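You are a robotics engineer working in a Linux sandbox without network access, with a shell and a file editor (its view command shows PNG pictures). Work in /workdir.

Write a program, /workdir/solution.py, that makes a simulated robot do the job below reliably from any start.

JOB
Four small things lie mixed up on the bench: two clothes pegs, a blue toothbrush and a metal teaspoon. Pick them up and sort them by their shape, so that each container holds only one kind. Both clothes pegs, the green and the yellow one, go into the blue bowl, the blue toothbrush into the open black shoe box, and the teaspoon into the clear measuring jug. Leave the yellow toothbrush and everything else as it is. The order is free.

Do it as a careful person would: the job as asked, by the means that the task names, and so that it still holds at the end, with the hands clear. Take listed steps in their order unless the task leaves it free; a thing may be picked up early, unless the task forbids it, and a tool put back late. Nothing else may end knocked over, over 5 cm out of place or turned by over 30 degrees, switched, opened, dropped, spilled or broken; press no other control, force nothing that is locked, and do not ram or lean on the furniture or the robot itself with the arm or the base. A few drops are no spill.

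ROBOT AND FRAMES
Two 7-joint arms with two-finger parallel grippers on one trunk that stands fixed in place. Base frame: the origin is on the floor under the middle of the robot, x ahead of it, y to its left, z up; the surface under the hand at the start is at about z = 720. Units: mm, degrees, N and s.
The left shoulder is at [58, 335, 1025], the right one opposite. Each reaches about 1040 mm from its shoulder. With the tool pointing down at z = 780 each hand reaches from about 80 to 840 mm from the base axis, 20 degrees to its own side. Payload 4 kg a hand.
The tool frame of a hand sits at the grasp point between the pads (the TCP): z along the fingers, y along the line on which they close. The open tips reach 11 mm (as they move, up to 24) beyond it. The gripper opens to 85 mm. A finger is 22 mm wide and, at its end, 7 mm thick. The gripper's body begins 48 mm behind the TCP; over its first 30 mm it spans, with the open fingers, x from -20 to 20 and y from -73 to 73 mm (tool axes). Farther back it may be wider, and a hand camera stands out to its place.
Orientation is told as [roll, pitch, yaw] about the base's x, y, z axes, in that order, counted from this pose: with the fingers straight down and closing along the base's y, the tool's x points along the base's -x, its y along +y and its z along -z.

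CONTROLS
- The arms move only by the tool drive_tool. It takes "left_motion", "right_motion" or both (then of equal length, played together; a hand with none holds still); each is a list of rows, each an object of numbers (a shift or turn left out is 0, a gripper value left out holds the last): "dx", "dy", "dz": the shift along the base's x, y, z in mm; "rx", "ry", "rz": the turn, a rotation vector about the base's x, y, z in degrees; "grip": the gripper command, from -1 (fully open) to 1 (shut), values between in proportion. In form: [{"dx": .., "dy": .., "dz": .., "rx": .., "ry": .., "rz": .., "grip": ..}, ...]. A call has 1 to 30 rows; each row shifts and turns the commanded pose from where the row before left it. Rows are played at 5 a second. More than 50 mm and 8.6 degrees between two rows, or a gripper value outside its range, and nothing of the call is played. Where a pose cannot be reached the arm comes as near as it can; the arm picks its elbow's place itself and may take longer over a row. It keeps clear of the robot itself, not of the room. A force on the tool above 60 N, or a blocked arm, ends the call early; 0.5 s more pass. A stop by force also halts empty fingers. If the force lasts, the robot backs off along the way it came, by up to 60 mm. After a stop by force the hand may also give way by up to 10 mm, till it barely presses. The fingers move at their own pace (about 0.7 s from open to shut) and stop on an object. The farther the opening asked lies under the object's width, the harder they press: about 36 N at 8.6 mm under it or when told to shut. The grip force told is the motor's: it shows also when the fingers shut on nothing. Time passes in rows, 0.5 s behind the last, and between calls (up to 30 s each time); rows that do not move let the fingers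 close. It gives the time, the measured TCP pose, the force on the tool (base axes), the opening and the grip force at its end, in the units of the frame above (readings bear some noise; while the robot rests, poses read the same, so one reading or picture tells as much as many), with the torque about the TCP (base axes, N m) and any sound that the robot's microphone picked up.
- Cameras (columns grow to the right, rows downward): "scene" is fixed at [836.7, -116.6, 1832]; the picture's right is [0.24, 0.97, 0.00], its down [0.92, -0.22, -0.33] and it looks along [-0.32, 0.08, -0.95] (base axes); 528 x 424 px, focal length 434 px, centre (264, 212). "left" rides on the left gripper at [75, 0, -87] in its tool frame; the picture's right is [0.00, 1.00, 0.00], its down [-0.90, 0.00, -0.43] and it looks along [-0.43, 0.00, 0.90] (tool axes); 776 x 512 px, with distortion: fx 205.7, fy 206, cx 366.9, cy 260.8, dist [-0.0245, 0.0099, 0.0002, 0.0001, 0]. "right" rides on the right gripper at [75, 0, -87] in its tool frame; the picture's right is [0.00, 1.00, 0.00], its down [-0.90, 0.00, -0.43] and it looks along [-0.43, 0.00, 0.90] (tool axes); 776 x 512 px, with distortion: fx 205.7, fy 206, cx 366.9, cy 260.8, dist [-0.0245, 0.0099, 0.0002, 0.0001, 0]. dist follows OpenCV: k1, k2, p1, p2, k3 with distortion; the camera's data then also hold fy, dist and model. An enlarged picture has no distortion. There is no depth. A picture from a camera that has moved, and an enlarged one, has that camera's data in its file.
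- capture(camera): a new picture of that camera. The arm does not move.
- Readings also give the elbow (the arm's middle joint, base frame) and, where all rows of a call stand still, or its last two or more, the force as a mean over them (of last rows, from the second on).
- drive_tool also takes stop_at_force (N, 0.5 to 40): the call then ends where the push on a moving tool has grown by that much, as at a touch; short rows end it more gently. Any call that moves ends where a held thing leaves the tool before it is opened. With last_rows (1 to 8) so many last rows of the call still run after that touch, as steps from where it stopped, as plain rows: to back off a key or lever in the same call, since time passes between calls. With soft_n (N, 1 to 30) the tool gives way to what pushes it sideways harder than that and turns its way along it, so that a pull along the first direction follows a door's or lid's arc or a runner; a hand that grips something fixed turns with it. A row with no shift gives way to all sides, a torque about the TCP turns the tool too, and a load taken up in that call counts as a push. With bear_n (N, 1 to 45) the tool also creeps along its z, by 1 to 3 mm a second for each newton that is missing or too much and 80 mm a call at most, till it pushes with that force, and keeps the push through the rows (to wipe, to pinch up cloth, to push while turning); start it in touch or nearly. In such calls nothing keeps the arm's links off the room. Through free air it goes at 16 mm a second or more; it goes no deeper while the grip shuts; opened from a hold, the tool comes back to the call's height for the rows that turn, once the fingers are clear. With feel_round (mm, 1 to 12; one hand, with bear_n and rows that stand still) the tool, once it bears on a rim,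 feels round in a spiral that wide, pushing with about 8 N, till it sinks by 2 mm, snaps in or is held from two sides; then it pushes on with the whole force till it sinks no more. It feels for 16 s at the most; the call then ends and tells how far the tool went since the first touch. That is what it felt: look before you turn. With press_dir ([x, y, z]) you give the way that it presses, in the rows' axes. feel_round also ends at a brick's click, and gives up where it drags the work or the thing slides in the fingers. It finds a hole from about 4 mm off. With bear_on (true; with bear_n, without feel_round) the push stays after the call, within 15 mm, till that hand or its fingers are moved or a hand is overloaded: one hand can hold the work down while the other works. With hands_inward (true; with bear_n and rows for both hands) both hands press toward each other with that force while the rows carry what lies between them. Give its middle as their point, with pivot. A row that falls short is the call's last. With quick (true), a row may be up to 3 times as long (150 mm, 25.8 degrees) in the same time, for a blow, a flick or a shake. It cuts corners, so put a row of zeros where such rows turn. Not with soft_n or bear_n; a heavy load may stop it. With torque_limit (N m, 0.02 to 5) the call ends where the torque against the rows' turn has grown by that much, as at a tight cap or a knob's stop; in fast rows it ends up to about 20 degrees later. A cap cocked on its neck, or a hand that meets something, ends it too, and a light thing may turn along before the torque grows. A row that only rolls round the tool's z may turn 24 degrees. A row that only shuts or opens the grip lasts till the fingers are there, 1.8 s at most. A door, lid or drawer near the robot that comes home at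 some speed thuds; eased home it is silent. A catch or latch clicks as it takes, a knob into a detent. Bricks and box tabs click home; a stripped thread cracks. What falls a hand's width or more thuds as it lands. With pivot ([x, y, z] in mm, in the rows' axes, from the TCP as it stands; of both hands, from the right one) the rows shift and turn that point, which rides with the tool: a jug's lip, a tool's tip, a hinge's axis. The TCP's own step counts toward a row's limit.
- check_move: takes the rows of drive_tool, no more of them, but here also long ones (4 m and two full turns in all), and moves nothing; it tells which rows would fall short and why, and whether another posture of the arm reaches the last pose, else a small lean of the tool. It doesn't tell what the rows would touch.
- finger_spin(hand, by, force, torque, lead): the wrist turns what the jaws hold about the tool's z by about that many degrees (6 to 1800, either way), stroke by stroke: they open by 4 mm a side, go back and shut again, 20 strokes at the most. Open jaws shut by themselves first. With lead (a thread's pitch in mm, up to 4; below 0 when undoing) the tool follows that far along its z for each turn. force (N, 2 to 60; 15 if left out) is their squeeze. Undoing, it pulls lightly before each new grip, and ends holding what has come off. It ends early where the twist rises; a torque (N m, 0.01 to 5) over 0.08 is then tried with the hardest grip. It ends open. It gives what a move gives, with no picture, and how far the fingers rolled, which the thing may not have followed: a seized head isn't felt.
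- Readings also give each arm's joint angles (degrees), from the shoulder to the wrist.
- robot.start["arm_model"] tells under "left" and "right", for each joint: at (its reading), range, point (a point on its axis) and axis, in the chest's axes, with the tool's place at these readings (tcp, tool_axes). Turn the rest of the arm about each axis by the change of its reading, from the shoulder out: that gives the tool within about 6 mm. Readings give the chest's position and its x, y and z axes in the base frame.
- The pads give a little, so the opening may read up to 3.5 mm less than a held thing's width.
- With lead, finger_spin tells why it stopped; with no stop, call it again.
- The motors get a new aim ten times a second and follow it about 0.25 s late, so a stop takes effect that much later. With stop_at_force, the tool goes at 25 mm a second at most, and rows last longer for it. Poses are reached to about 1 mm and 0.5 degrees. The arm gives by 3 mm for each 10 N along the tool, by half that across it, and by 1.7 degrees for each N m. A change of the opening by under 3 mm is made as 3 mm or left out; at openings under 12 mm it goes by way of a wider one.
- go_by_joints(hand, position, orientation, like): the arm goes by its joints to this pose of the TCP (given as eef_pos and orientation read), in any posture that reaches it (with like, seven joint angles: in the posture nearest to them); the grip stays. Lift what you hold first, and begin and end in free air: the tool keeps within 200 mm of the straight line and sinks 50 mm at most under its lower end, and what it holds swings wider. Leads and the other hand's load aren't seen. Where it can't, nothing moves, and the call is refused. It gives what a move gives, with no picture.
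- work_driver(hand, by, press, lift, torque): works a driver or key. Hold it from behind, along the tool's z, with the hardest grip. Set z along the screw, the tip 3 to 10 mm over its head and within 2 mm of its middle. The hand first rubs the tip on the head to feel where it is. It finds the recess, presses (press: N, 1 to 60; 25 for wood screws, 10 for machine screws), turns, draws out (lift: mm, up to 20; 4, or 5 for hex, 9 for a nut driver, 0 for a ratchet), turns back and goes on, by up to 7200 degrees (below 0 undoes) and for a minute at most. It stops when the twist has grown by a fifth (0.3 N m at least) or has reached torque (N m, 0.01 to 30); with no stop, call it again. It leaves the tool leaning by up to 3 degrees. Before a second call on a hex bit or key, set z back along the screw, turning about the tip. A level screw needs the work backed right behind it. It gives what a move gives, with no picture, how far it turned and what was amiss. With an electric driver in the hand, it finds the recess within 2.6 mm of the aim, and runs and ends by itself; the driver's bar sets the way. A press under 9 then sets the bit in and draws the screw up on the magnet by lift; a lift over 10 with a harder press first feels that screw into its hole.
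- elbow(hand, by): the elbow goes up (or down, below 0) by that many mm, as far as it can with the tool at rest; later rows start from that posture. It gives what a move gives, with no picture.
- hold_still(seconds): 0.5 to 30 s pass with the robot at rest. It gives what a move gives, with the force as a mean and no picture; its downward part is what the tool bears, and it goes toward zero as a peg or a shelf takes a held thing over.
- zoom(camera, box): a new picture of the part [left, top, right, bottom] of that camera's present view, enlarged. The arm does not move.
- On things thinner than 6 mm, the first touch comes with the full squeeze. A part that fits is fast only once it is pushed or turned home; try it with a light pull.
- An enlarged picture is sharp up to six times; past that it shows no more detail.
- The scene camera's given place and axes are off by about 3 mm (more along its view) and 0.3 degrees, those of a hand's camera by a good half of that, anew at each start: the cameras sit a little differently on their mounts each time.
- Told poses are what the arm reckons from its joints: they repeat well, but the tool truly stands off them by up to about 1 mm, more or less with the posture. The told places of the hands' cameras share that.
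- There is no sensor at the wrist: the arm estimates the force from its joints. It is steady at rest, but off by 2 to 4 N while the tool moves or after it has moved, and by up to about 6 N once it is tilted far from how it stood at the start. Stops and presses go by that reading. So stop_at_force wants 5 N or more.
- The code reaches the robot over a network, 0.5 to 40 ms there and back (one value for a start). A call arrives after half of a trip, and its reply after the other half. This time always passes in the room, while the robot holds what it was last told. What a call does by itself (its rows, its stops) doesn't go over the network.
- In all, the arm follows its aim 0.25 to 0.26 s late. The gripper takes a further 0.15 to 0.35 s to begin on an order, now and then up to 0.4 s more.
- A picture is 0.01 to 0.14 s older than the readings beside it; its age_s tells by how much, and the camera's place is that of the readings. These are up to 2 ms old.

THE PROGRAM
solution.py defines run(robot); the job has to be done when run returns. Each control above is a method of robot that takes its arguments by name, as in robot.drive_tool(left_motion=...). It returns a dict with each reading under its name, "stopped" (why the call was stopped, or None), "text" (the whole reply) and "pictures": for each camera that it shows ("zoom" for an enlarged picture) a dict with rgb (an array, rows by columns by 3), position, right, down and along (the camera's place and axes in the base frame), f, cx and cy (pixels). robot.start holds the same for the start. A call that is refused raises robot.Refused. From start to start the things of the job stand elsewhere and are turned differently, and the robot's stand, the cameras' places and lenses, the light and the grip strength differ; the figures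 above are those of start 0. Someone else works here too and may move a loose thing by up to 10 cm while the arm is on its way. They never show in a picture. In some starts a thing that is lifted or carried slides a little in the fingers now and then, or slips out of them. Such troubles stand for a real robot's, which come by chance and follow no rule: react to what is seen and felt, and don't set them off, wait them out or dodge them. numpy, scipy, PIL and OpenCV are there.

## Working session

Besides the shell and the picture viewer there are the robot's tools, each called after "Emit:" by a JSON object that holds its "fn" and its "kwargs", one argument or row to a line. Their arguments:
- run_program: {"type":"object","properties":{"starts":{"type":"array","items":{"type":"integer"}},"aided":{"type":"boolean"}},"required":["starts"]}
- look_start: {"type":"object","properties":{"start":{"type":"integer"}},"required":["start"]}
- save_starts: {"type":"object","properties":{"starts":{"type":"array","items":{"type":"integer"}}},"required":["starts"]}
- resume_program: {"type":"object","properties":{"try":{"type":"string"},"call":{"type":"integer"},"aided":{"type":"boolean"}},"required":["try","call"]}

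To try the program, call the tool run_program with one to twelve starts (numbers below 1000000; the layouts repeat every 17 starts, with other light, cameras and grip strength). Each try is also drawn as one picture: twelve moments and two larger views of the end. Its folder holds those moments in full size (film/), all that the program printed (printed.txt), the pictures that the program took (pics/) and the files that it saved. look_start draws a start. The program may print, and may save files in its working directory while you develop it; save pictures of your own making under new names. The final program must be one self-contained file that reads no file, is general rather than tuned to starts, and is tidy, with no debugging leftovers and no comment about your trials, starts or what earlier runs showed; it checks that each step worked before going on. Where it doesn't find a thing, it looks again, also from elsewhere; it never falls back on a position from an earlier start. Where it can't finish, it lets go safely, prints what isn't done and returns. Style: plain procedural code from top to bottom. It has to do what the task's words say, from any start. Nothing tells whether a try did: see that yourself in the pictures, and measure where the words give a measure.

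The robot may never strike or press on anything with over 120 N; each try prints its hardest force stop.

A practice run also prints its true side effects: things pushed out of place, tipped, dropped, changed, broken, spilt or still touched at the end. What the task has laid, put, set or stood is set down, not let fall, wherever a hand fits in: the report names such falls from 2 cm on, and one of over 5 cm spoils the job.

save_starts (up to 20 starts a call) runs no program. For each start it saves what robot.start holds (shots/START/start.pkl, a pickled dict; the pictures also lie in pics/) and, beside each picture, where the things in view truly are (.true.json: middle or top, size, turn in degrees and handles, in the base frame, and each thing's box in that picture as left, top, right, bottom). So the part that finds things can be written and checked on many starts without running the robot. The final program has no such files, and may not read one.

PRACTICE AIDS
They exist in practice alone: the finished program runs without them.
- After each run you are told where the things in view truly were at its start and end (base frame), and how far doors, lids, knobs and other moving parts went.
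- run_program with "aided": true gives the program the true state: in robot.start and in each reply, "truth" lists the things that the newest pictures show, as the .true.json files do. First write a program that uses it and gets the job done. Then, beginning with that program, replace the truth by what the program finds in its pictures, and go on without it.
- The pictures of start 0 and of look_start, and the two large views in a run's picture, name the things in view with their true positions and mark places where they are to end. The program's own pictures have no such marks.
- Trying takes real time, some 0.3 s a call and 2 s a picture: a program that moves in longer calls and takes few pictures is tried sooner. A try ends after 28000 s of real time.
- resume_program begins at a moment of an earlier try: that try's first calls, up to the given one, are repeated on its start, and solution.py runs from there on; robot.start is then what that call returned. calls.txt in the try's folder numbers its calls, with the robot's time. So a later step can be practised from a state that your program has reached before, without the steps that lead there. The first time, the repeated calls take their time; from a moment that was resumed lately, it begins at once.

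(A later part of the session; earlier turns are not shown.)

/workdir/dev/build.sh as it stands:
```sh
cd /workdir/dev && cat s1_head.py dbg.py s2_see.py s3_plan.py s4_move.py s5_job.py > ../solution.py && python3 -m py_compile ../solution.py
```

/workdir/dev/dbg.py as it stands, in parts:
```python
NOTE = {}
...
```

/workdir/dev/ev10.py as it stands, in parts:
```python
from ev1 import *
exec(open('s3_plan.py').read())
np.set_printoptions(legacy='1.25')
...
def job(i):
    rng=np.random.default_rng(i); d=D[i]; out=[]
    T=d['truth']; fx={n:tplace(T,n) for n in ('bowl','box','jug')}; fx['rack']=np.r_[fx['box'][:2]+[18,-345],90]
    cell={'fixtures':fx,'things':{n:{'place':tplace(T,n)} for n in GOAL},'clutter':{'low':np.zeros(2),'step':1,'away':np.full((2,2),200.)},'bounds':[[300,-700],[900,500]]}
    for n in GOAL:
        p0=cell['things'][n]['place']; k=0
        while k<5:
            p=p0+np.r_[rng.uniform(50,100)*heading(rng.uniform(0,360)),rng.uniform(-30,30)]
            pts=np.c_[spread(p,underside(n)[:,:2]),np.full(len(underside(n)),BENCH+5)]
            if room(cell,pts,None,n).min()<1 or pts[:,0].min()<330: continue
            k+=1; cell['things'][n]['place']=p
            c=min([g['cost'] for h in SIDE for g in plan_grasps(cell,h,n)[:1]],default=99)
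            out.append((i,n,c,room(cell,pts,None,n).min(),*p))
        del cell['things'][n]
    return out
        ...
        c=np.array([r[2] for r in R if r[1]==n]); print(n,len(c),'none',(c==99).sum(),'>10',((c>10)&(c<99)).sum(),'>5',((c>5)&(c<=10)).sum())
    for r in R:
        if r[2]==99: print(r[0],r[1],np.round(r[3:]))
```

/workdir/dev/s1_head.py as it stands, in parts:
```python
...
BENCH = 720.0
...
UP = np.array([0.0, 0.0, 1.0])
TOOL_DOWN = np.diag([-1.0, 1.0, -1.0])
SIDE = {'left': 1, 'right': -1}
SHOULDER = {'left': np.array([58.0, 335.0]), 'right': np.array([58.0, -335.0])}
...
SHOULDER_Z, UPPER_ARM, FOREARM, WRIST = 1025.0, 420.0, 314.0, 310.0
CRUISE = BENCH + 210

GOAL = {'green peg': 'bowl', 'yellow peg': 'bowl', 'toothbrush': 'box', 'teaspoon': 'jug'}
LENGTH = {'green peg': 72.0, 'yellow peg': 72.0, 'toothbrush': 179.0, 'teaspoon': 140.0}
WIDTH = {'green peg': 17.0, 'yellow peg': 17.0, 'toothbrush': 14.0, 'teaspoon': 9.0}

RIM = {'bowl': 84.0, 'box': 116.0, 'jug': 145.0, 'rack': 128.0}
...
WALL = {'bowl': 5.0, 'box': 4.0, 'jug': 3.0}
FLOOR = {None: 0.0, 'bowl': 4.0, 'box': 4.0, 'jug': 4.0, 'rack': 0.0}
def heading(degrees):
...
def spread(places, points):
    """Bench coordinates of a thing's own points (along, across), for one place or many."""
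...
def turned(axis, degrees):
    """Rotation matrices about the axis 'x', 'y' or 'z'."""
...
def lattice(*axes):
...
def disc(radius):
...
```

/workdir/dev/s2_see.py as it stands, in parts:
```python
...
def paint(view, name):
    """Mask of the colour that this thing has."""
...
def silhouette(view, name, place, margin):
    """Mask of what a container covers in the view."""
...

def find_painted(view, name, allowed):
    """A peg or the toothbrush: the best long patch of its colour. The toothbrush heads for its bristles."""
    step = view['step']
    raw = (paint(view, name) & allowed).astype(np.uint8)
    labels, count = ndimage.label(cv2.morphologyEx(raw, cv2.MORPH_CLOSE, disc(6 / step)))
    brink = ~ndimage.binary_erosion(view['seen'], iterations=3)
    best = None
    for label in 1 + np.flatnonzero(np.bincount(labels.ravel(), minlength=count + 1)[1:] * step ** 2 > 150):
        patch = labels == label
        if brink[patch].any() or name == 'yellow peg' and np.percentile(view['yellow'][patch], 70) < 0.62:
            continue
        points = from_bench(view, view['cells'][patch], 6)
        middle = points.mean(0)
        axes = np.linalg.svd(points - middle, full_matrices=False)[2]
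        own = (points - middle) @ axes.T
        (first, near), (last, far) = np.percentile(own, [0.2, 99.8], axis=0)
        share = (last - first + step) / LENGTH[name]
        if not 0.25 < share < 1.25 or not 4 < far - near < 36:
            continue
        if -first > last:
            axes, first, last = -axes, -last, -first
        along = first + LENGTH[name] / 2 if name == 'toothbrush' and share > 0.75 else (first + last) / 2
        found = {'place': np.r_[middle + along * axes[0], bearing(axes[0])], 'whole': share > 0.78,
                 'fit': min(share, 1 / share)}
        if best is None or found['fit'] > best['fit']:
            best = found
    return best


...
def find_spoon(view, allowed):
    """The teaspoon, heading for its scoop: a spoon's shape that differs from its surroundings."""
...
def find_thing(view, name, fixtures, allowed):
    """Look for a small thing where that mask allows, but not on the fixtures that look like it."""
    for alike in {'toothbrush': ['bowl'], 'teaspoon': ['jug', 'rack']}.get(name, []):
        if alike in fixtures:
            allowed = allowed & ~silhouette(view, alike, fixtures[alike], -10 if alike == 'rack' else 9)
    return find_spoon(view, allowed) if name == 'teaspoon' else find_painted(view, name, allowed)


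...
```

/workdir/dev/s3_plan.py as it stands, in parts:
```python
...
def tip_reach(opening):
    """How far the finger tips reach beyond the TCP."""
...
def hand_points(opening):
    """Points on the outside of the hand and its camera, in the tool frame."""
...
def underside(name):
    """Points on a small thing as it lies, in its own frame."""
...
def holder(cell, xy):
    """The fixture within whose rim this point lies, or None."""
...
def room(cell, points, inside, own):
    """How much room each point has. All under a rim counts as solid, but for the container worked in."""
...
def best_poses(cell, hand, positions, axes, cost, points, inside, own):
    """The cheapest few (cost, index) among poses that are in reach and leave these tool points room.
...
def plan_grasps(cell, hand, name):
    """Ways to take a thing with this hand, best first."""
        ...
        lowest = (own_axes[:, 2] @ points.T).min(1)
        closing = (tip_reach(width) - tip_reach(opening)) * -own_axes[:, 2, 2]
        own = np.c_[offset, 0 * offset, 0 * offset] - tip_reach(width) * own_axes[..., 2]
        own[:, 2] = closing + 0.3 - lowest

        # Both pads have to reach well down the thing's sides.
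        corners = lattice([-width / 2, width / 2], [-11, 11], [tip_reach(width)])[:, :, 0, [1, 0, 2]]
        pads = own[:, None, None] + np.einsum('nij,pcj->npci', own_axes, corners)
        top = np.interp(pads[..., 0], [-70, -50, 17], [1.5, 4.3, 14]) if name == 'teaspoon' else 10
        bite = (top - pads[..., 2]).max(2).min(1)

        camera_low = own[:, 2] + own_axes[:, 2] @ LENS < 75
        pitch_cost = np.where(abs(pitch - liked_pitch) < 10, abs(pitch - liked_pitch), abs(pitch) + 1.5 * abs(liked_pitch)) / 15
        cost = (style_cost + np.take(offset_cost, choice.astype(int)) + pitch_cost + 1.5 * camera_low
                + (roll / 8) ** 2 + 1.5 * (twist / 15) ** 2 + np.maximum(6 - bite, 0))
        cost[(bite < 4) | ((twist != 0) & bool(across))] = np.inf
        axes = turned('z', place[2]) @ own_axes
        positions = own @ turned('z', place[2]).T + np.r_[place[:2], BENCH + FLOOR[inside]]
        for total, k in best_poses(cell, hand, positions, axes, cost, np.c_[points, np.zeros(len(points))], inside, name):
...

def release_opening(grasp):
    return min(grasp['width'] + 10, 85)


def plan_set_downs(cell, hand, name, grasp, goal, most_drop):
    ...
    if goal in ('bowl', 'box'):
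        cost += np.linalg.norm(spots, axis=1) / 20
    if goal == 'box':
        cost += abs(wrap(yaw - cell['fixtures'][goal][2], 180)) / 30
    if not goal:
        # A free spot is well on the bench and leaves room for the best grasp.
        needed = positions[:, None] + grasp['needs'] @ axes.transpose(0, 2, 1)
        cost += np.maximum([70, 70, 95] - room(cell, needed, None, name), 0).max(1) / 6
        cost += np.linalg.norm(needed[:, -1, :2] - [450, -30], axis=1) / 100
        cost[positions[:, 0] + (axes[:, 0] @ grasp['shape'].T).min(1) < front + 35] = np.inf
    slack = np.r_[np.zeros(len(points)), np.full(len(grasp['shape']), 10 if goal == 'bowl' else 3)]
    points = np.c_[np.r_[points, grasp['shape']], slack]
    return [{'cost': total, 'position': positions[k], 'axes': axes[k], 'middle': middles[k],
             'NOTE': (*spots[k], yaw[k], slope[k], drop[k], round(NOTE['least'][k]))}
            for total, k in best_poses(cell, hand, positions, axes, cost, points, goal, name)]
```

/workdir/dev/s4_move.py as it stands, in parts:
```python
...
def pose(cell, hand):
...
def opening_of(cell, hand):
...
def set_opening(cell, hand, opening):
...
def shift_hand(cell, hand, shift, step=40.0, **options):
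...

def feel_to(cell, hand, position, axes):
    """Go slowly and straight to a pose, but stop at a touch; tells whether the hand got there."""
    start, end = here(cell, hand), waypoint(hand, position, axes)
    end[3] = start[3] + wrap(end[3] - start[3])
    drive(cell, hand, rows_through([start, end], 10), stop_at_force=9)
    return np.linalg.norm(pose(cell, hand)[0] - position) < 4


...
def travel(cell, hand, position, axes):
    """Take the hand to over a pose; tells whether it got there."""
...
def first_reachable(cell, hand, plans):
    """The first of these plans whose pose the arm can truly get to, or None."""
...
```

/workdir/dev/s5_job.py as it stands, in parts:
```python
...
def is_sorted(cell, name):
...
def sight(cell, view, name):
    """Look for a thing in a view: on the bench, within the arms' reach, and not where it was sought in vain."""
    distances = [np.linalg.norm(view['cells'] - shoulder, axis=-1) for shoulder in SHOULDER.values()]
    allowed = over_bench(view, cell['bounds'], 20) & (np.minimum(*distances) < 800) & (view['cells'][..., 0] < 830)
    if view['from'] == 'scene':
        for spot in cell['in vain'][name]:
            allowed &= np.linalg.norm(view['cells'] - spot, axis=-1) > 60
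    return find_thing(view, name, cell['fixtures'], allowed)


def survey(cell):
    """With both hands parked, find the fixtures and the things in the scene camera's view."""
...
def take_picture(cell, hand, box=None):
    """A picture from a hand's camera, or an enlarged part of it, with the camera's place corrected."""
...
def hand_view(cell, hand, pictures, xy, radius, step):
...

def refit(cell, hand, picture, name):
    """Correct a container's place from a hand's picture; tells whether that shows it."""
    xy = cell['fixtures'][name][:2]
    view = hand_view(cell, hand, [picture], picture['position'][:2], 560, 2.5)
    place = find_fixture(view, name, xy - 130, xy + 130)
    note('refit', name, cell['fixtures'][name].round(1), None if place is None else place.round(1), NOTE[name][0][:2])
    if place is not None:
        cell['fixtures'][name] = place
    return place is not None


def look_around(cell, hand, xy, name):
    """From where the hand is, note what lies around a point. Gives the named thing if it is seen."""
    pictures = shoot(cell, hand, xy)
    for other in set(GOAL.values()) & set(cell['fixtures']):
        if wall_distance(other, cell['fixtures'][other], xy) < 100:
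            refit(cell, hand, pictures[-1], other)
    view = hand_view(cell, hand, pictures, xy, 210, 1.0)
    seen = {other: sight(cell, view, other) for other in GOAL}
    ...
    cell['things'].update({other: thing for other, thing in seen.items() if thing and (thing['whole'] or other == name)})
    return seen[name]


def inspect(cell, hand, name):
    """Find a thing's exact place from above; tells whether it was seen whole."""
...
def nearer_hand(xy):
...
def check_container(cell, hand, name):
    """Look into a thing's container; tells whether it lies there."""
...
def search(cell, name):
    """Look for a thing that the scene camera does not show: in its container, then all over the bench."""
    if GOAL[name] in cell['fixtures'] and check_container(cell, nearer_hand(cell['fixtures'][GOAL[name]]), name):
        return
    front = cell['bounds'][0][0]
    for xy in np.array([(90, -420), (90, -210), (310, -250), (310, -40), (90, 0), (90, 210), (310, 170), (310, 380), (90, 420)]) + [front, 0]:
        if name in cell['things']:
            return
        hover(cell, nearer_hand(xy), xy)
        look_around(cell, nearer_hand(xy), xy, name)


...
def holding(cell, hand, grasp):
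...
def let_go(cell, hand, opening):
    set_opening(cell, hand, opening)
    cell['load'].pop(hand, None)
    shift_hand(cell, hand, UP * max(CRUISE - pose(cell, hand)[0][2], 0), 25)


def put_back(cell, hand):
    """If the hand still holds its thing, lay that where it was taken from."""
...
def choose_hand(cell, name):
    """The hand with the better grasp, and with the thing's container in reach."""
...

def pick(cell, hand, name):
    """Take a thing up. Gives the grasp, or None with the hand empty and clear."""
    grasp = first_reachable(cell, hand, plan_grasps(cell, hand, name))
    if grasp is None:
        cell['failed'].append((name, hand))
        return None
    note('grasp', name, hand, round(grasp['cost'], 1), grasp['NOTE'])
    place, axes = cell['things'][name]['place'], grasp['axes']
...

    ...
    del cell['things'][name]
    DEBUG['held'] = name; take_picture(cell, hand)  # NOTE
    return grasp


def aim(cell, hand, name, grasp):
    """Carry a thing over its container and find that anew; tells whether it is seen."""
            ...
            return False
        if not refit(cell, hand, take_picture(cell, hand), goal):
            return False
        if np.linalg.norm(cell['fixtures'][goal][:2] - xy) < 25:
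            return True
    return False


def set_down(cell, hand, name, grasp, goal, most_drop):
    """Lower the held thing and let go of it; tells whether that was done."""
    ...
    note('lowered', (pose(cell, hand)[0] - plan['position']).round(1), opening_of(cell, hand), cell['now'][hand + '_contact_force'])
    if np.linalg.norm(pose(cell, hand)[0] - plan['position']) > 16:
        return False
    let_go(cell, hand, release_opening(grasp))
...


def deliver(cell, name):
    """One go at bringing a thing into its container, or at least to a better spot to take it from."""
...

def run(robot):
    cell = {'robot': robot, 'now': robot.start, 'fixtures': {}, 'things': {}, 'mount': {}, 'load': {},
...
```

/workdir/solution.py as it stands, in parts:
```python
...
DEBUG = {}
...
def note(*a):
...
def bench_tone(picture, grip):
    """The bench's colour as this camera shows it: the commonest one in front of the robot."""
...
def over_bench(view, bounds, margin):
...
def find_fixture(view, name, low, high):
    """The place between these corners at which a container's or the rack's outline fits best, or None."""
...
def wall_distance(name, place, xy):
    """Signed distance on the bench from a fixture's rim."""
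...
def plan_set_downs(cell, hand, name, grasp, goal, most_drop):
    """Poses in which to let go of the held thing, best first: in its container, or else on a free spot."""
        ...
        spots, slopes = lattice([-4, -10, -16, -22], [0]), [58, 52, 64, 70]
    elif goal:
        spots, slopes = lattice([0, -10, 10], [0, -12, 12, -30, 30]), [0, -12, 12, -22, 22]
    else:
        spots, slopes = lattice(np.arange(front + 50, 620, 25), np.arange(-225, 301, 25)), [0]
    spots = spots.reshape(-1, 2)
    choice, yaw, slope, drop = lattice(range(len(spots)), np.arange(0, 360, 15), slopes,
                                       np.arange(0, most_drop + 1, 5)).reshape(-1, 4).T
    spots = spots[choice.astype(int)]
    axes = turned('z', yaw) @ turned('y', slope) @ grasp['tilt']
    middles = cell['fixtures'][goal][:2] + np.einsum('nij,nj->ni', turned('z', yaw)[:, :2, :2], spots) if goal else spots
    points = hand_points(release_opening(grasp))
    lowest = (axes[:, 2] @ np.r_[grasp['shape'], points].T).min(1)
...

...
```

View /tmp/m.png

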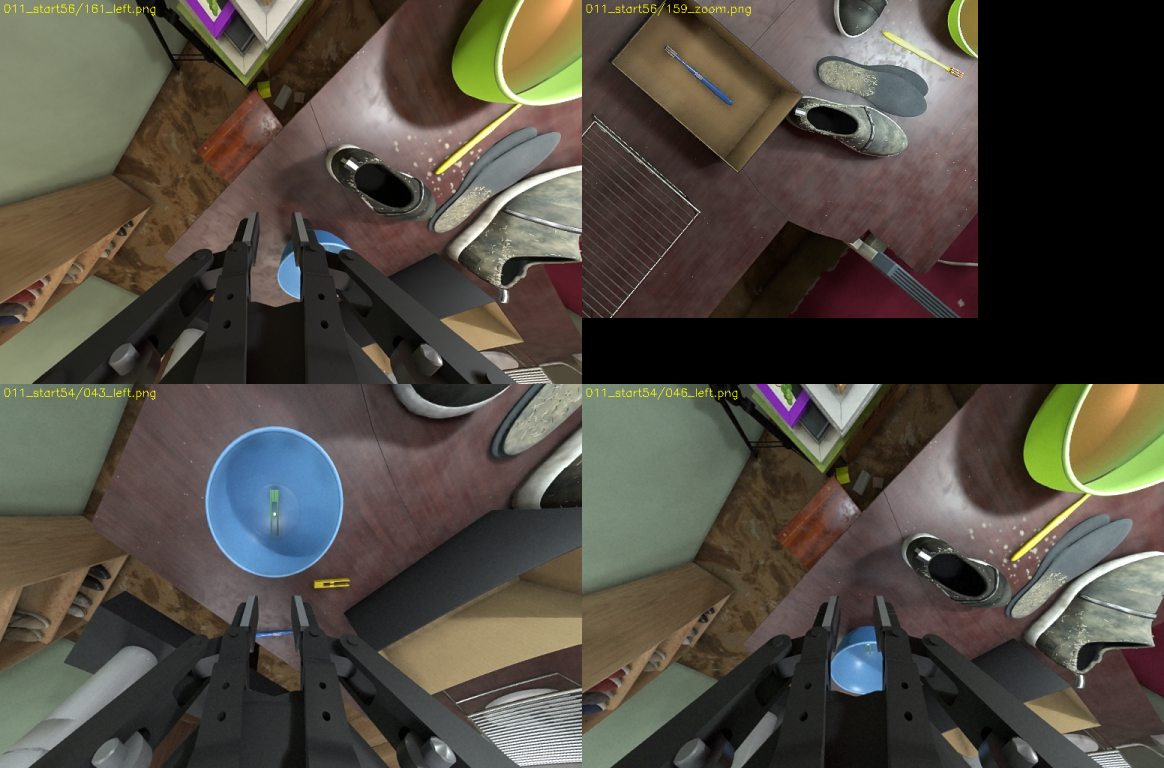

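```bash
cd /workdir/dev && python3 - <<'E'
s=open('s2_see.py').read()
s=s.replace('''def find_painted(view, name, allowed):
    """A peg or the toothbrush: the best long patch of its colour. The toothbrush heads for its bristles."""
    step = view['step']
    raw = (paint(view, name) & allowed).astype(np.uint8)
    labels, count = ndimage.label(cv2.morphologyEx(raw, cv2.MORPH_CLOSE, disc(6 / step)))
''','''def find_painted(view, name, painted, allowed):
    """A peg or the toothbrush: the best long patch of its colour. The toothbrush heads for its bristles."""
    step = view['step']
    labels, count = ndimage.label(cv2.morphologyEx(painted.astype(np.uint8), cv2.MORPH_CLOSE, disc(6 / step)))
''')
s=s.replace('''        if brink[patch].any() or name == 'yellow peg' and np.percentile(view['yellow'][patch], 70) < 0.62:
            continue
''','''        pale = name == 'yellow peg' and np.percentile(view['yellow'][patch], 70) < 0.62
        if pale or brink[patch].any() or allowed[patch].mean() < 0.7:
            continue
''')
s=s.replace('''    for alike in {'toothbrush': ['bowl'], 'teaspoon': ['jug', 'rack']}.get(name, []):
        if alike in fixtures:
            allowed = allowed & ~silhouette(view, alike, fixtures[alike], -10 if alike == 'rack' else 9)
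    return find_spoon(view, allowed) if name == 'teaspoon' else find_painted(view, name, allowed)
''','''    apart = view['seen']
    for alike in {'toothbrush': ['bowl'], 'teaspoon': ['jug', 'rack']}.get(name, []):
        if alike in fixtures:
            apart = apart & ~silhouette(view, alike, fixtures[alike], -10 if alike == 'rack' else 9)
    if name == 'teaspoon':
        return find_spoon(view, allowed & apart)
    return find_painted(view, name, paint(view, name) & apart, allowed)
''')
open('s2_see.py','w').write(s)

s=open('s3_plan.py').read()
s=s.replace('''def release_opening(grasp):''','''def top_of(name, along):
    """How high a small thing's top lies over the bench, at these points along it."""
    if name == 'teaspoon':
        return np.interp(along, [-70, -50, 17, 45, 70], [1.5, 4.3, 14, 4, 9])
    return np.full(np.shape(along), 10.0)


def plan_drags(cell, hand, name):
    """Poses with the shut fingers on a hemmed-in thing, best first, each with the shift that draws it clear."""
    place = cell['things'][name]['place']
    inside = holder(cell, place[:2])
    floor = BENCH + FLOOR[inside]
    offset, yaw, lean = lattice(np.arange(-2, 3) * LENGTH[name] / 6, np.arange(0, 360, 15), [0, -15, 15, -30, 30]).reshape(-1, 3).T
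    axes = turned('z', yaw) @ turned('y', lean) @ TOOL_DOWN
    tips = np.c_[11 * np.sign(axes[:, 2, 0].round(3)) * -1, 0 * lean, np.full(len(lean), tip_reach(0))]
    contacts = np.c_[spread(place, np.c_[offset, 0 * offset]), floor + top_of(name, offset)]
    positions = contacts - np.einsum('nij,nj->ni', axes, tips)
    cost = abs(offset - 15 * (name == 'teaspoon')) / 20 + abs(lean) / 30
    points = hand_points(0)

    body = np.c_[spread(place, underside(name)[:, :2]), np.full(len(underside(name)), floor + 5)]
    shifts = np.multiply.outer([30, 50, 75], np.c_[heading(np.arange(0, 360, 15)), np.zeros(24)]).reshape(-1, 3)
    ways = np.multiply.outer(np.linspace(0, 1, 6), shifts)[:, :, None]
    gaps = room(cell, body + ways, inside, name).min(-1)
    gain = np.minimum(gaps[-1], 80) + 5 * (gaps.min(0) - gaps[0]) - np.linalg.norm(shifts, axis=1) / 10
    gain[body[:, 0].min() + shifts[:, 0] < cell['bounds'][0][0] + 25] = -np.inf
    drags = []
    for total, k in best_poses(cell, hand, positions, axes, cost, np.c_[points, np.zeros(len(points))], inside, name):
        free = room(cell, positions[k] + points @ axes[k].T + ways, inside, name).min((0, 2)) > 3
        if free.any():
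            drags.append({'cost': total, 'position': positions[k], 'axes': axes[k],
                          'shift': shifts[np.argmax(np.where(free, gain, -np.inf))],
                          'NOTE': (offset[k], yaw[k], lean[k], round(NOTE['least'][k]))})
    return drags


def release_opening(grasp):''')
s=s.replace("""        top = np.interp(pads[..., 0], [-70, -50, 17], [1.5, 4.3, 14]) if name == 'teaspoon' else 10
        bite = (top - pads[..., 2]).max(2).min(1)
""","""        bite = (top_of(name, pads[..., 0]) - pads[..., 2]).max(2).min(1)
""")
s=s.replace("""        cost += np.linalg.norm(needed[:, -1, :2] - [450, -30], axis=1) / 100
        cost[positions[:, 0] + (axes[:, 0] @ grasp['shape'].T).min(1) < front + 35] = np.inf
""","""        cost += np.linalg.norm(needed[:, -1, :2] - [450, -30], axis=1) / 100
        inward = positions[:, 0] + (axes[:, 0] @ grasp['shape'].T).min(1) - front
        cost += np.where(inward < 35, np.inf, np.maximum(90 - inward, 0) / 40)
""")
open('s3_plan.py','w').write(s)

s=open('ev10.py').read()
s=s.replace("out.append((i,n,c,","""c2=None
            if c>8:
                G=sorted([g for h in SIDE for g in plan_drags(cell,h,n)[:1]],key=lambda g:g['cost'])
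                if G:
                    cell['things'][n]['place']=p+np.r_[G[0]['shift'][:2],0]
                    c2=min([g['cost'] for h in SIDE for g in plan_grasps(cell,h,n)[:1]],default=99)
                print(i,n,p.round(),round(c,1),'drag',G and (round(G[0]['cost'],1),G[0]['NOTE'],G[0]['shift'].round()),'then',c2 and round(c2,1),flush=True)
            out.append((i,n,c,""").replace("Pool(4)","Pool(2)").replace("    for r in R:\n        if r[2]==99: print(r[0],r[1],np.round(r[3:]))\n","")
open('ev10.py','w').write(s)
E
export OMP_NUM_THREADS=1 OPENBLAS_NUM_THREADS=1; time python3 ev10.py
```

```text
3 yellow peg [542.  84. 154.] 10.2 drag (1.7, (24.0, 90.0, 15.0, 18), array([-37.,  65.,   0.])) then 0.0
1 yellow peg [555.  81. 170.] 9.0 drag (4.5, (24.0, 90.0, 30.0, 10), array([-53.,  53.,   0.])) then 0.6
4 teaspoon [696.  80. 184.] 99 drag (7.6, (-46.666666666666664, 90.0, 30.0, 9), array([19., 72.,  0.])) then 4.8
4 teaspoon [692.  96. 173.] 15.0 drag (0.9, (23.333333333333332, 75.0, 15.0, 21), array([13., 48.,  0.])) then 4.8
1 teaspoon [ 459. -197.    7.] 14.7 drag (2.7, (0.0, 120.0, 30.0, 13), array([-48.,  13.,   0.])) then 1.7
1 teaspoon [ 432. -204.   11.] 99 drag (1.4, (23.333333333333332, 300.0, -30.0, 17), array([-35.,  35.,   0.])) then 0.0
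2 toothbrush [ 364. -167.  -98.] 14.6 drag (0.0, (0.0, 0.0, 0.0, 23), array([-19.,  72.,   0.])) then 1.2
6 toothbrush [421.   2.  60.] 99 drag (2.0, (29.833333333333332, 180.0, 15.0, 20), array([ 0., 30.,  0.])) then 13.6
2 toothbrush [ 374. -134. -112.] 11.3 drag (1.5, (29.833333333333332, 0.0, 0.0, 25), array([ 0., 75.,  0.])) then 0.0
2 toothbrush [ 375. -134. -112.] 12.4 drag (1.5, (29.833333333333332, 0.0, 0.0, 22), array([-8., 29.,  0.])) then 3.9
8 teaspoon [ 412. -325.   10.] 99 drag (2.9, (46.666666666666664, 285.0, -30.0, 15), array([ 0., 75.,  0.])) then 0.9
11 teaspoon [ 421. -283.    2.] 16.8 drag (1.4, (23.333333333333332, 240.0, -30.0, 18), array([-25.,  43.,   0.])) then 0.3
13 teaspoon [ 487. -103.  -86.] 99 drag (5.2, (-23.333333333333332, 0.0, -30.0, 10), array([-72.,  19.,   0.])) then 0.0
14 yellow peg [452. 185. -85.] 8.6 drag (1.2, (-24.0, 150.0, 0.0, 19), array([-75.,   0.,   0.])) then 0.0
14 yellow peg [478.  66. -66.] 99 drag (9.5, (24.0, 75.0, 0.0, 4), array([-72.,  19.,   0.])) then 2.3
16 toothbrush [395. -41. -83.] 10.8 drag (2.0, (29.833333333333332, 135.0, 15.0, 19), array([-38., -65.,   0.])) then 0.0
16 toothbrush [ 423.  -49. -115.] 8.1 drag (0.0, (0.0, 45.0, 0.0, 19), array([-19., -72.,   0.])) then 0.0
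green peg 85 none 0 >10 0 >5 3
yellow peg 85 none 1 >10 1 >5 9
toothbrush 85 none 1 >10 4 >5 2
teaspoon 85 none 4 >10 3 >5 5
real	3m12.150s
user	5m23.760s
sys	0m9.552s
```

```bash
cd /workdir/dev && python3 - <<'E'
s=open('s5_job.py').read()
s=s.replace('''    """Look for a thing in a view: on the bench, within the arms' reach, and not where it was sought in vain."""
    distances = [np.linalg.norm(view['cells'] - shoulder, axis=-1) for shoulder in SHOULDER.values()]
    allowed = over_bench(view, cell['bounds'], 20) & (np.minimum(*distances) < 800) & (view['cells'][..., 0] < 830)
''','''    """Look for a thing in a view: on the bench, within the arms' reach, and not where it was sought in vain."""
    distances = [np.linalg.norm(view['cells'] - shoulder, axis=-1) for shoulder in SHOULDER.values()]
    allowed = over_bench(view, cell['bounds'], [20, -25]) & (np.minimum(*distances) < 780)
    for container in set(GOAL.values()) & set(cell['fixtures']):
        allowed |= wall_distance(container, cell['fixtures'][container], view['cells']) < -10
''')
s=s.replace('''def refit(cell, hand, picture, name):
    """Correct a container's place from a hand's picture; tells whether that shows it."""
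    xy = cell['fixtures'][name][:2]
    view = hand_view(cell, hand, [picture], picture['position'][:2], 560, 2.5)
    place = find_fixture(view, name, xy - 130, xy + 130)
    note('refit', name, cell['fixtures'][name].round(1), None if place is None else place.round(1), NOTE[name][0][:2])
    if place is not None:
        cell['fixtures'][name] = place
    return place is not None
''','''def locate(cell, hand, picture, name):
    """A container's place in a hand's picture, near where it was last seen; None if that does not show it."""
    xy = cell['fixtures'].get(name, picture['position'])[:2]
    view = hand_view(cell, hand, [picture], picture['position'][:2], 560, 2.5)
    place = find_fixture(view, name, xy - 160, xy + 160)
    note('refit', name, xy.round(1), None if place is None else place.round(1), NOTE.get(name, [[]])[0][:2])
    return place
''')
s=s.replace('''    for other in set(GOAL.values()) & set(cell['fixtures']):
        if wall_distance(other, cell['fixtures'][other], xy) < 100:
            refit(cell, hand, pictures[-1], other)
''','''    for container in WALL:
        if container not in cell['fixtures'] or wall_distance(container, cell['fixtures'][container], xy) < 100:
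            place = locate(cell, hand, pictures[-1], container)
            if place is not None:
                cell['fixtures'][container] = place
''')
s=s.replace("    return seen[name]\n","    return seen.get(name)\n")
s=s.replace('''    """Look for a thing that the scene camera does not show: in its container, then all over the bench."""
    if GOAL[name] in cell['fixtures'] and check_container(cell, nearer_hand(cell['fixtures'][GOAL[name]]), name):
        return
    front = cell['bounds'][0][0]
    for xy in np.array([(90, -420), (90, -210), (310, -250), (310, -40), (90, 0), (90, 210), (310, 170), (310, 380), (90, 420)]) + [front, 0]:
        if name in cell['things']:
            return
''','''    """Go over the bench with the hands' cameras till a thing or a container is found."""
    for xy in SEARCH_SPOTS + [cell['bounds'][0][0], 0]:
        if name in cell['things'] or name in cell['fixtures']:
            return
''')
s=s.replace('''def pick(cell, hand, name):
    """Take a thing up. Gives the grasp, or None with the hand empty and clear."""
    grasp = first_reachable(cell, hand, plan_grasps(cell, hand, name))
    if grasp is None:
        cell['failed'].append((name, hand))
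        return None
    note(''','''def drag(cell, hand, name):
    """Draw a hemmed-in thing into the open under the shut fingers; tells whether that could be tried."""
    plan = first_reachable(cell, hand, plan_drags(cell, hand, name))
    if plan is None:
        return False
    note('EVENT drag', name, round(plan['cost'], 1), plan['NOTE'], plan['shift'].round())
    set_opening(cell, hand, 0)
    if travel(cell, hand, plan['position'], plan['axes']) and feel_to(cell, hand, plan['position'] + 8 * UP, plan['axes']):
        shift_hand(cell, hand, -16 * UP, 2, stop_at_force=7)
        note('touch', (pose(cell, hand)[0] - plan['position']).round(1), cell['now'][hand + '_contact_force'])
        shift_hand(cell, hand, plan['shift'], 5, stop_at_force=15)
        note('dragged', (pose(cell, hand)[0] - plan['position']).round(1), cell['now'][hand + '_contact_force'])
        cell['things'][name]['place'][:2] += plan['shift'][:2]
    rise(cell, hand)
    return True


def pick(cell, hand, name):
    """Take a thing up. Gives the grasp, or None with the hand empty and clear."""
    grasp = first_reachable(cell, hand, plan_grasps(cell, hand, name))
    if grasp is None or grasp['cost'] > DRAG_COST + 10 * cell['dragged'].count(name):
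        cell['dragged'].append(name)
        if drag(cell, hand, name):
            return None
    if grasp is None:
        cell['failed'].append((name, hand))
        return None
    note(''')
s=s.replace('''    cell['load'].pop(hand, None)
    shift_hand(cell, hand, UP * max(CRUISE - pose(cell, hand)[0][2], 0), 25)
''','''    cell['load'].pop(hand, None)
    rise(cell, hand)
''')
s=s.replace('''        if not refit(cell, hand, take_picture(cell, hand), goal):
            return False
        if np.linalg.norm(cell['fixtures'][goal][:2] - xy) < 25:
            return True
''','''        place = locate(cell, hand, take_picture(cell, hand), goal)
        if place is None:
            return False
        cell['fixtures'][goal] = place
        if np.linalg.norm(place[:2] - xy) < 25:
            return True
''')
s=s.replace('''    take_picture(cell, hand)  # NOTE
    feel_to(cell, hand, plan['position'] + UP, plan['axes'])
    take_picture(cell, hand)  # NOTE
''','''    if goal:
        # From just over the rim, see that the container has not been moved meanwhile.
        feel_to(cell, hand, plan['position'] + (RIM[goal] + 10) * UP, plan['axes'])
        place = locate(cell, hand, take_picture(cell, hand), goal)
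        if place is not None and np.linalg.norm(place[:2] - cell['fixtures'][goal][:2]) > 25:
            note('EVENT container moved')
            cell['fixtures'][goal] = place
            return False
    if holding(cell, hand, grasp):
        feel_to(cell, hand, plan['position'] + UP, plan['axes'])
''')
s=s.replace("""    if np.linalg.norm(pose(cell, hand)[0] - plan['position']) > 16:
""","""    if not holding(cell, hand, grasp) or np.linalg.norm(pose(cell, hand)[0] - plan['position']) > 16:
""")
i=s.index('def run(robot)')
s=s[:i]+'''def unfinished(cell):
    """The things that are not in their containers and are still worth a go."""
    return [name for name, goal in GOAL.items()
            if goal in cell['fixtures'] and not is_sorted(cell, name) and cell['goes'].count(name) < MOST_GOES]


def sort_all(cell):
    survey(cell)
    for container in WALL:
        search(cell, container)
    while unfinished(cell):
        name = unfinished(cell)[0]
        cell['goes'].append(name)
        if name not in cell['things']:
            survey(cell)
        if name not in cell['things']:
            check_container(cell, nearer_hand(cell['fixtures'][GOAL[name]]), name)
            search(cell, name)
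        if name in cell['things'] and not is_sorted(cell, name):
            deliver(cell, name)
        if not unfinished(cell):
            survey(cell)


def run(robot):
    cell = {'robot': robot, 'now': robot.start, 'tone': {}, 'mount': {}, 'fixtures': {}, 'things': {}, 'load': {},
            'in vain': {name: [] for name in GOAL}, 'doubted': {}, 'goes': [], 'failed': [], 'dragged': [], 'moved': []}
    DEBUG['cell'] = cell
    for camera, picture in robot.start['pictures'].items():
        grip = (pose(cell, camera)[1], opening_of(cell, camera)) if camera in SIDE else None
        cell['tone'][camera] = bench_tone(picture, grip)
    try:
        sort_all(cell)
    except robot.Refused as refusal:
        print('The robot refused a call:', refusal)
        for hand in list(cell['load']):
            put_back(cell, hand)
    for name, goal in GOAL.items():
        if not is_sorted(cell, name):
            print(f'Not done: the {name} is not in the {goal}.')
'''
open('s5_job.py','w').write(s)

s=open('s4_move.py').read()
s=s.replace('''def feel_to(''','''def rise(cell, hand):
    shift_hand(cell, hand, UP * max(CRUISE - pose(cell, hand)[0][2], 0), 25)


def feel_to(''')
open('s4_move.py','w').write(s)
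s=open('s1_head.py').read()
s=s.replace('''CRUISE = BENCH + 210
''','''CRUISE = BENCH + 210
# Where the hands' cameras look in a search; x counts from the bench's front edge.
SEARCH_SPOTS = np.array([(90, -420), (90, -210), (310, -250), (310, -40), (90, 0), (90, 210), (310, 170), (310, 380), (90, 420)])
MOST_GOES = 8
DRAG_COST = 10.0
''')
open('s1_head.py','w').write(s)
E
cd .. && sh dev/build.sh && cat >> solution.py <<'E'


def sort_all(cell):
    survey(cell)
    def take(name):
        for _ in range(4):
            if name not in cell['things']: survey(cell)
            hand = choose_hand(cell, name)
            g = inspect(cell, hand, name) and pick(cell, hand, name)
            if g: return hand, g
    for name in ('green peg', 'toothbrush', 'teaspoon'):
        hand = choose_hand(cell, name)
        inspect(cell, hand, name); p = cell['things'][name]['place'].copy()
        drag(cell, hand, name); inspect(cell, hand, name)
        print(name, 'dragged by', (cell['things'][name]['place'] - p).round())
    for name, h in (('green peg', 100), ('toothbrush', 130), ('teaspoon', 70)):
        hand, g = take(name)
        aim(cell, hand, name, g)
        plan = first_reachable(cell, hand, plan_set_downs(cell, hand, name, g, GOAL[name], 15))
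        travel(cell, hand, plan['position'], plan['axes'])
        feel_to(cell, hand, plan['position'] + h * UP, plan['axes'])
        let_go(cell, hand, release_opening(g))
        print(name, check_container(cell, hand, name))
        if name == 'toothbrush':
            hand, g = take(name)
            aim(cell, hand, name, g); print('again', set_down(cell, hand, name, g, 'box', 15))
    survey(cell)
E
```

```text
(no output)
```

Emit:
{"fn": "run_program", "kwargs": {
  "starts": [68],
  "aided": true
}}

```text
start 68: the program ran to its end; ended at 292 s after 162 calls; force stops 0; side effects: none; picture: runs/012_start68/film.png
truly, at the start (base frame, mm): clothes peg middle [429.0, 240.0, 725.0], turned 67.0 degrees; rinsing bowl middle [644.0, 263.0, 762.0], turned 7.0 degrees; clothes peg middle [530.0, 142.0, 725.0], turned -169.0 degrees; spare toothbrush middle [438.0, 49.0, 728.0], turned -74.0 degrees; shoe box middle [735.0, -29.0, 778.0], turned 98.0 degrees; teaspoon middle [521.0, 8.0, 727.0], turned 85.0 degrees; measuring jug middle [438.0, -316.0, 792.0], turned -70.0 degrees; peg arm middle [438.0, 244.0, 725.0], turned to -0.0 degrees (shut 0.0, open 13.0); peg arm middle [522.0, 147.0, 725.0], turned to -0.0 degrees (shut 0.0, open 13.0)
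truly, at the end (base frame, mm): clothes peg middle [659.0, 249.0, 729.0], turned 41.0 degrees; rinsing bowl middle [644.0, 263.0, 762.0], turned 7.0 degrees; clothes peg middle [530.0, 142.0, 725.0], turned -169.0 degrees; spare toothbrush middle [735.0, -30.0, 732.0], turned -120.0 degrees; shoe box middle [734.0, -28.0, 778.0], turned 98.0 degrees; teaspoon middle [407.0, -316.0, 790.0], turned 30.0 degrees; measuring jug middle [438.0, -316.0, 792.0], turned -70.0 degrees
truly, parts that move: peg arm turns from 0 (shut) to 13 (open) degrees: -0 at the start, -0 to -0 on the way, -0 at the end; peg arm turns from 0 (shut) to 13 (open) degrees: -0 at the start, -0 to -0 on the way, -0 at the end; peg arm turns from 0 (shut) to 13 (open) degrees: -0 at the start, -0 to -0 on the way, -0 at the end; peg arm turns from 0 (shut) to 13 (open) degrees: -0 at the start, -0 to -0 on the way, -0 at the end; peg arm turns from 0 (shut) to 13 (open) degrees: -0 at the start, -0 to -0 on the way, -0 at the end; peg arm turns from 0 (shut) to 13 (open) degrees: -0 at the start, -0 to -0 on the way, -0 at the end; peg arm turns from 0 (shut) to 13 (open) degrees: -0 at the start, -0 to -0 on the way, -0 at the end; peg arm turns from 0 (shut) to 13 (open) degrees: -0 at the start, -0 to -0 on the way, -0 at the end
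green peg dragged by [-0.  1. -0.]
toothbrush dragged by [-4.  6.  0.]
teaspoon dragged by [-1. -4. -0.]
green peg True
toothbrush True
again True
teaspoon True
Not done: the yellow peg is not in the bowl.
```

```bash
cd /workdir && grep -E "drag|touch|stopped|refit|lowered|shut|grasp" runs/012_start68/log.txt | cut -c1-200; cat runs/012_start68/printed.txt; ls runs/012_start68
```

```text
23 EVENT drag green peg 0.0 (0.0, 45.0, 0.0, 88) [ 0. 30. 0.]
45 left stopped: stopped in row 7 (left hand): the force on the tool changed by as much as was asked; the commanded pose now lies on the rows line, as far along as the tool got [430.2, 240.1, 753.3] [
45 touch [-0.5 1.2 -0.9] [-0.2, -0.8, 2.2]
47 dragged [-0.4 31.1 -0.7] [-0.1, -2.4, 0.5]
64 EVENT drag toothbrush 0.0 (0.0, 120.0, 0.0, 103) [-15. 26. 0.]
82 right stopped: stopped in row 8 (right hand): the force on the tool changed by as much as was asked; the commanded pose now lies on the rows line, as far along as the tool got [438.7, 47.8, 753.1] 
82 touch [ 0.9 -0.1 -1.1] [0.8, -1.4, 3.6]
84 dragged [-14.9 25.3 -1.4] [1.7, -0.5, 1.7]
90 EVENT drag teaspoon 0.4 (23.333333333333332, 120.0, 0.0, 50) [ -8. -29. 0.]
107 right stopped: stopped in row 8 (right hand): the force on the tool changed by as much as was asked; the commanded pose now lies on the rows line, as far along as the tool got [522.9, 29.7, 758.0]
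107 touch [0.6 0.1 2. ] [0.6, -0.6, 3.2]
109 dragged [ -8.4 -28.9 1.6] [0.0, 1.4, 1.1]
122 grasp green peg left 0.0 (0, 43.0, 0, 0.0, 0.0, 0.0, 0.0, 9.7, 76)
146 grasp green peg left 0.0 (0, 43.0, 0, 0.0, 0.0, 0.0, 0.0, 9.7, 52)
163 left stopped: stopped in row 7 (left hand): the force on the tool changed by as much as was asked; the commanded pose now lies on the rows line, as far along as the tool got [457.4, 288.9, 741.8] 
163 touch [-0. 0.5 -2.9] 2.1
165 shut [ 0.2 0.4 -0.7] 13.6 [-0.2, 0.4, 0.9]
168 refit bowl [654.2 261.7] [643.5 262.2 0. ] [0.9 0.84]
177 refit bowl [643.5 262.2] [643.5 261.7 0. ] [0.92 0.76]
186 grasp toothbrush right 0.0 (0, 40.0, 0, 0.0, 0.0, 0.0, 0.0, 9.7, 69)
201 right stopped: stopped in row 7 (right hand): the force on the tool changed by as much as was asked; the commanded pose now lies on the rows line, as far along as the tool got [433.2, 53.7, 742.8]
201 touch [-1.2 0.1 -2. ] 1.8
203 shut [-1.2 0. 0.1] 12.0 [1.3, -1.7, 1.2]
206 refit box [744.8 -29.2] [733.8 -30.4 98.3] [0.79 0.52]
215 refit box [733.8 -30.4] [733.8 -30.4 98.5] [0.81 0.55]
218 refit box [733.8 -30.4] [733.8 -30.4 98.5] [0.82 0.53]
218 grasp toothbrush right 0.8 (0, 40.0, 0, 0.0, 0.0, 12.0, 0.0, 9.7, 23)
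233 right stopped: stopped in row 8 (right hand): the force on the tool changed by as much as was asked; the commanded pose now lies on the rows line, as far along as the tool got [735.6, -25.1, 748.4
233 touch [ 0.5 0.7 -2.1] 1.8
235 shut [ 0.3 0.5 -0.2] 12.0 [-0.2, 0.3, 1.7]
238 refit box [733.8 -30.4] [733.1 -29.4 98.2] [0.8 0.53]
244 refit box [733.1 -29.4] [732.4 -30.6 98. ] [0.85 0.59]
250 lowered [0.5 0.2 2.6] 10.8 [-0.3, -2.3, 5.4]
256 grasp teaspoon right 0.0 (0, 35.0, -26, 0.0, 0.0, -40.0, 180.0, 6.3, 17)
270 right stopped: stopped in row 6 (right hand): the force on the tool changed by as much as was asked; the commanded pose now lies on the rows line, as far along as the tool got [515.9, -38.9, 744.7
270 touch [ 0. -0.8 -1.4] 0.9
272 shut [ 0.8 0.4 -0.4] 8.0 [1.4, 0.0, 4.7]
276 refit jug [ 444. -300.5] [ 432. -301.7 0. ] [0.75 0.27]
288 refit jug [ 432. -301.7] [ 431.5 -301.4 0. ] [0.76 0.29]
green peg dragged by [-0.  1. -0.]
toothbrush dragged by [-4.  6.  0.]
teaspoon dragged by [-1. -4. -0.]
green peg True
toothbrush True
again True
teaspoon True
Not done: the yellow peg is not in the bowl.
calls.txt
film
film.png
log.txt
pics
printed.txt
solution.py
```

```bash
cd /workdir/dev && python3 - <<'E'
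s=open('s5_job.py').read()
s=s.replace("shift_hand(cell, hand, plan['shift'], 5, stop_at_force=15)","shift_hand(cell, hand, plan['shift'], 4, bear_n=12, press_dir=[0, 0, -1])")
open('s5_job.py','w').write(s)
E
cd .. && sh dev/build.sh && cat >> solution.py <<'E'


def sort_all(cell):
    survey(cell)
    for name in ('teaspoon', 'yellow peg', 'toothbrush'):
        hand = choose_hand(cell, name)
        inspect(cell, hand, name); p = cell['things'][name]['place'].copy()
        drag(cell, hand, name); inspect(cell, hand, name)
        print(name, 'dragged by', (cell['things'][name]['place'] - p).round())
E
```

```text
(no output)
```

Emit:
{"fn": "run_program", "kwargs": {
  "starts": [72],
  "aided": true
}}

```text
start 72: the program crashed; ended at 54 s after 25 calls; force stops 0; side effects: none; picture: runs/013_start72/film.png
truly, at the start (base frame, mm): clothes peg middle [383.0, -108.0, 725.0], turned -90.0 degrees; rinsing bowl middle [433.0, 266.0, 762.0], turned 84.0 degrees; clothes peg middle [422.0, -19.0, 725.0], turned 155.0 degrees; spare toothbrush middle [326.0, 69.0, 728.0], turned -89.0 degrees; shoe box middle [670.0, -40.0, 778.0], turned 0.0 degrees; teaspoon middle [608.0, 97.0, 727.0], turned 174.0 degrees; measuring jug middle [419.0, -333.0, 792.0], turned 25.0 degrees
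truly, at the end (base frame, mm): clothes peg middle [383.0, -108.0, 725.0], turned -90.0 degrees; rinsing bowl middle [433.0, 266.0, 762.0], turned 84.0 degrees; clothes peg middle [422.0, -19.0, 725.0], turned 155.0 degrees; spare toothbrush middle [326.0, 69.0, 728.0], turned -89.0 degrees; shoe box middle [670.0, -40.0, 778.0], turned 0.0 degrees; teaspoon middle [653.0, 132.0, 727.0], turned 172.0 degrees; measuring jug middle [419.0, -333.0, 792.0], turned 25.0 degrees; peg arm middle [418.0, -10.0, 725.0], turned to -0.0 degrees (shut 0.0, open 13.0); wet trainer middle [809.0, 343.0, 775.0], turned -76.0 degrees; dusty trainer middle [954.0, 78.0, 775.0], turned 25.0 degrees; insole middle [948.0, 190.0, 722.0], turned 26.0 degrees; dusty insole middle [957.0, 177.0, 727.0], turned 22.0 degrees; peg arm middle [377.0, -115.0, 725.0], turned to -0.0 degrees (shut 0.0, open 13.0); toothbrush middle [991.0, 295.0, 728.0], turned 11.0 degrees
truly, parts that move: peg arm turns from 0 (shut) to 13 (open) degrees: -0 at the start, -0 to -0 on the way, -0 at the end; peg arm turns from 0 (shut) to 13 (open) degrees: -0 at the start, -0 to -0 on the way, -0 at the end
Traceback (most recent call last):
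  File "solution.py", line 1128, in run
    sort_all(cell)
    ~~~~~~~~^^^^^^
  File "solution.py", line 1144, in sort_all
    print(name, 'dragged by', (cell['things'][name]['place'] - p).round())
                               ~~~~~~~~~~~~~~^^^^^^
KeyError: 'teaspoon'
```

```bash
cd /workdir && grep -E "drag|touch|stopped" runs/013_start72/log.txt | cut -c1-130
```

```text
25 EVENT drag teaspoon 1.5 (23.333333333333332, 135.0, 30.0, 17) [53. 53. 0.]
45 right stopped: stopped in row 7 (right hand): the force on the tool changed by as much as was asked; the commanded pose now lie
45 touch [ 0.6 -0.3 1.9] [-0.7, -2.4, 3.2]
48 dragged [44.9 39.3 0.2] [-2.1, -5.1, 11.8]
```

```bash
cd /workdir && tail -4 runs/013_start72/log.txt | cut -c1-200; ls runs/013_start72/pics/*.png | tail -4; python3 dev/mont.py /tmp/m.png 2 0.75 $(ls runs/013_start72/pics/*.png | tail -2)
```

```text
54 right travel [ 573. 93. 930. -150. 0. 0.] off [ 46.6 44. -47.5] J [52.9, 79.0, 56.8, 1.4, -26.1, 100.8, -90.3] w 0.0
54 EVENT short t: 53.7 / left_eef_pos: [300.2, 430.0, 1130.2] / left_orientation: [-0.1, 0.2, 65.0] / left_contact_force: [0.0, -0.2, -0.5] / left_wrist_torque: [-0.04, -0.06, -0.13] / left_gripper_wi
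54 refit box [669.2 -40.7] [669.9 -38.5 0. ] [0.69 0.53]
54 around [658. 150.] {}
runs/013_start72/pics/016_right.png
runs/013_start72/pics/017_zoom.png
runs/013_start72/pics/031_right.png
runs/013_start72/pics/032_zoom.png
```

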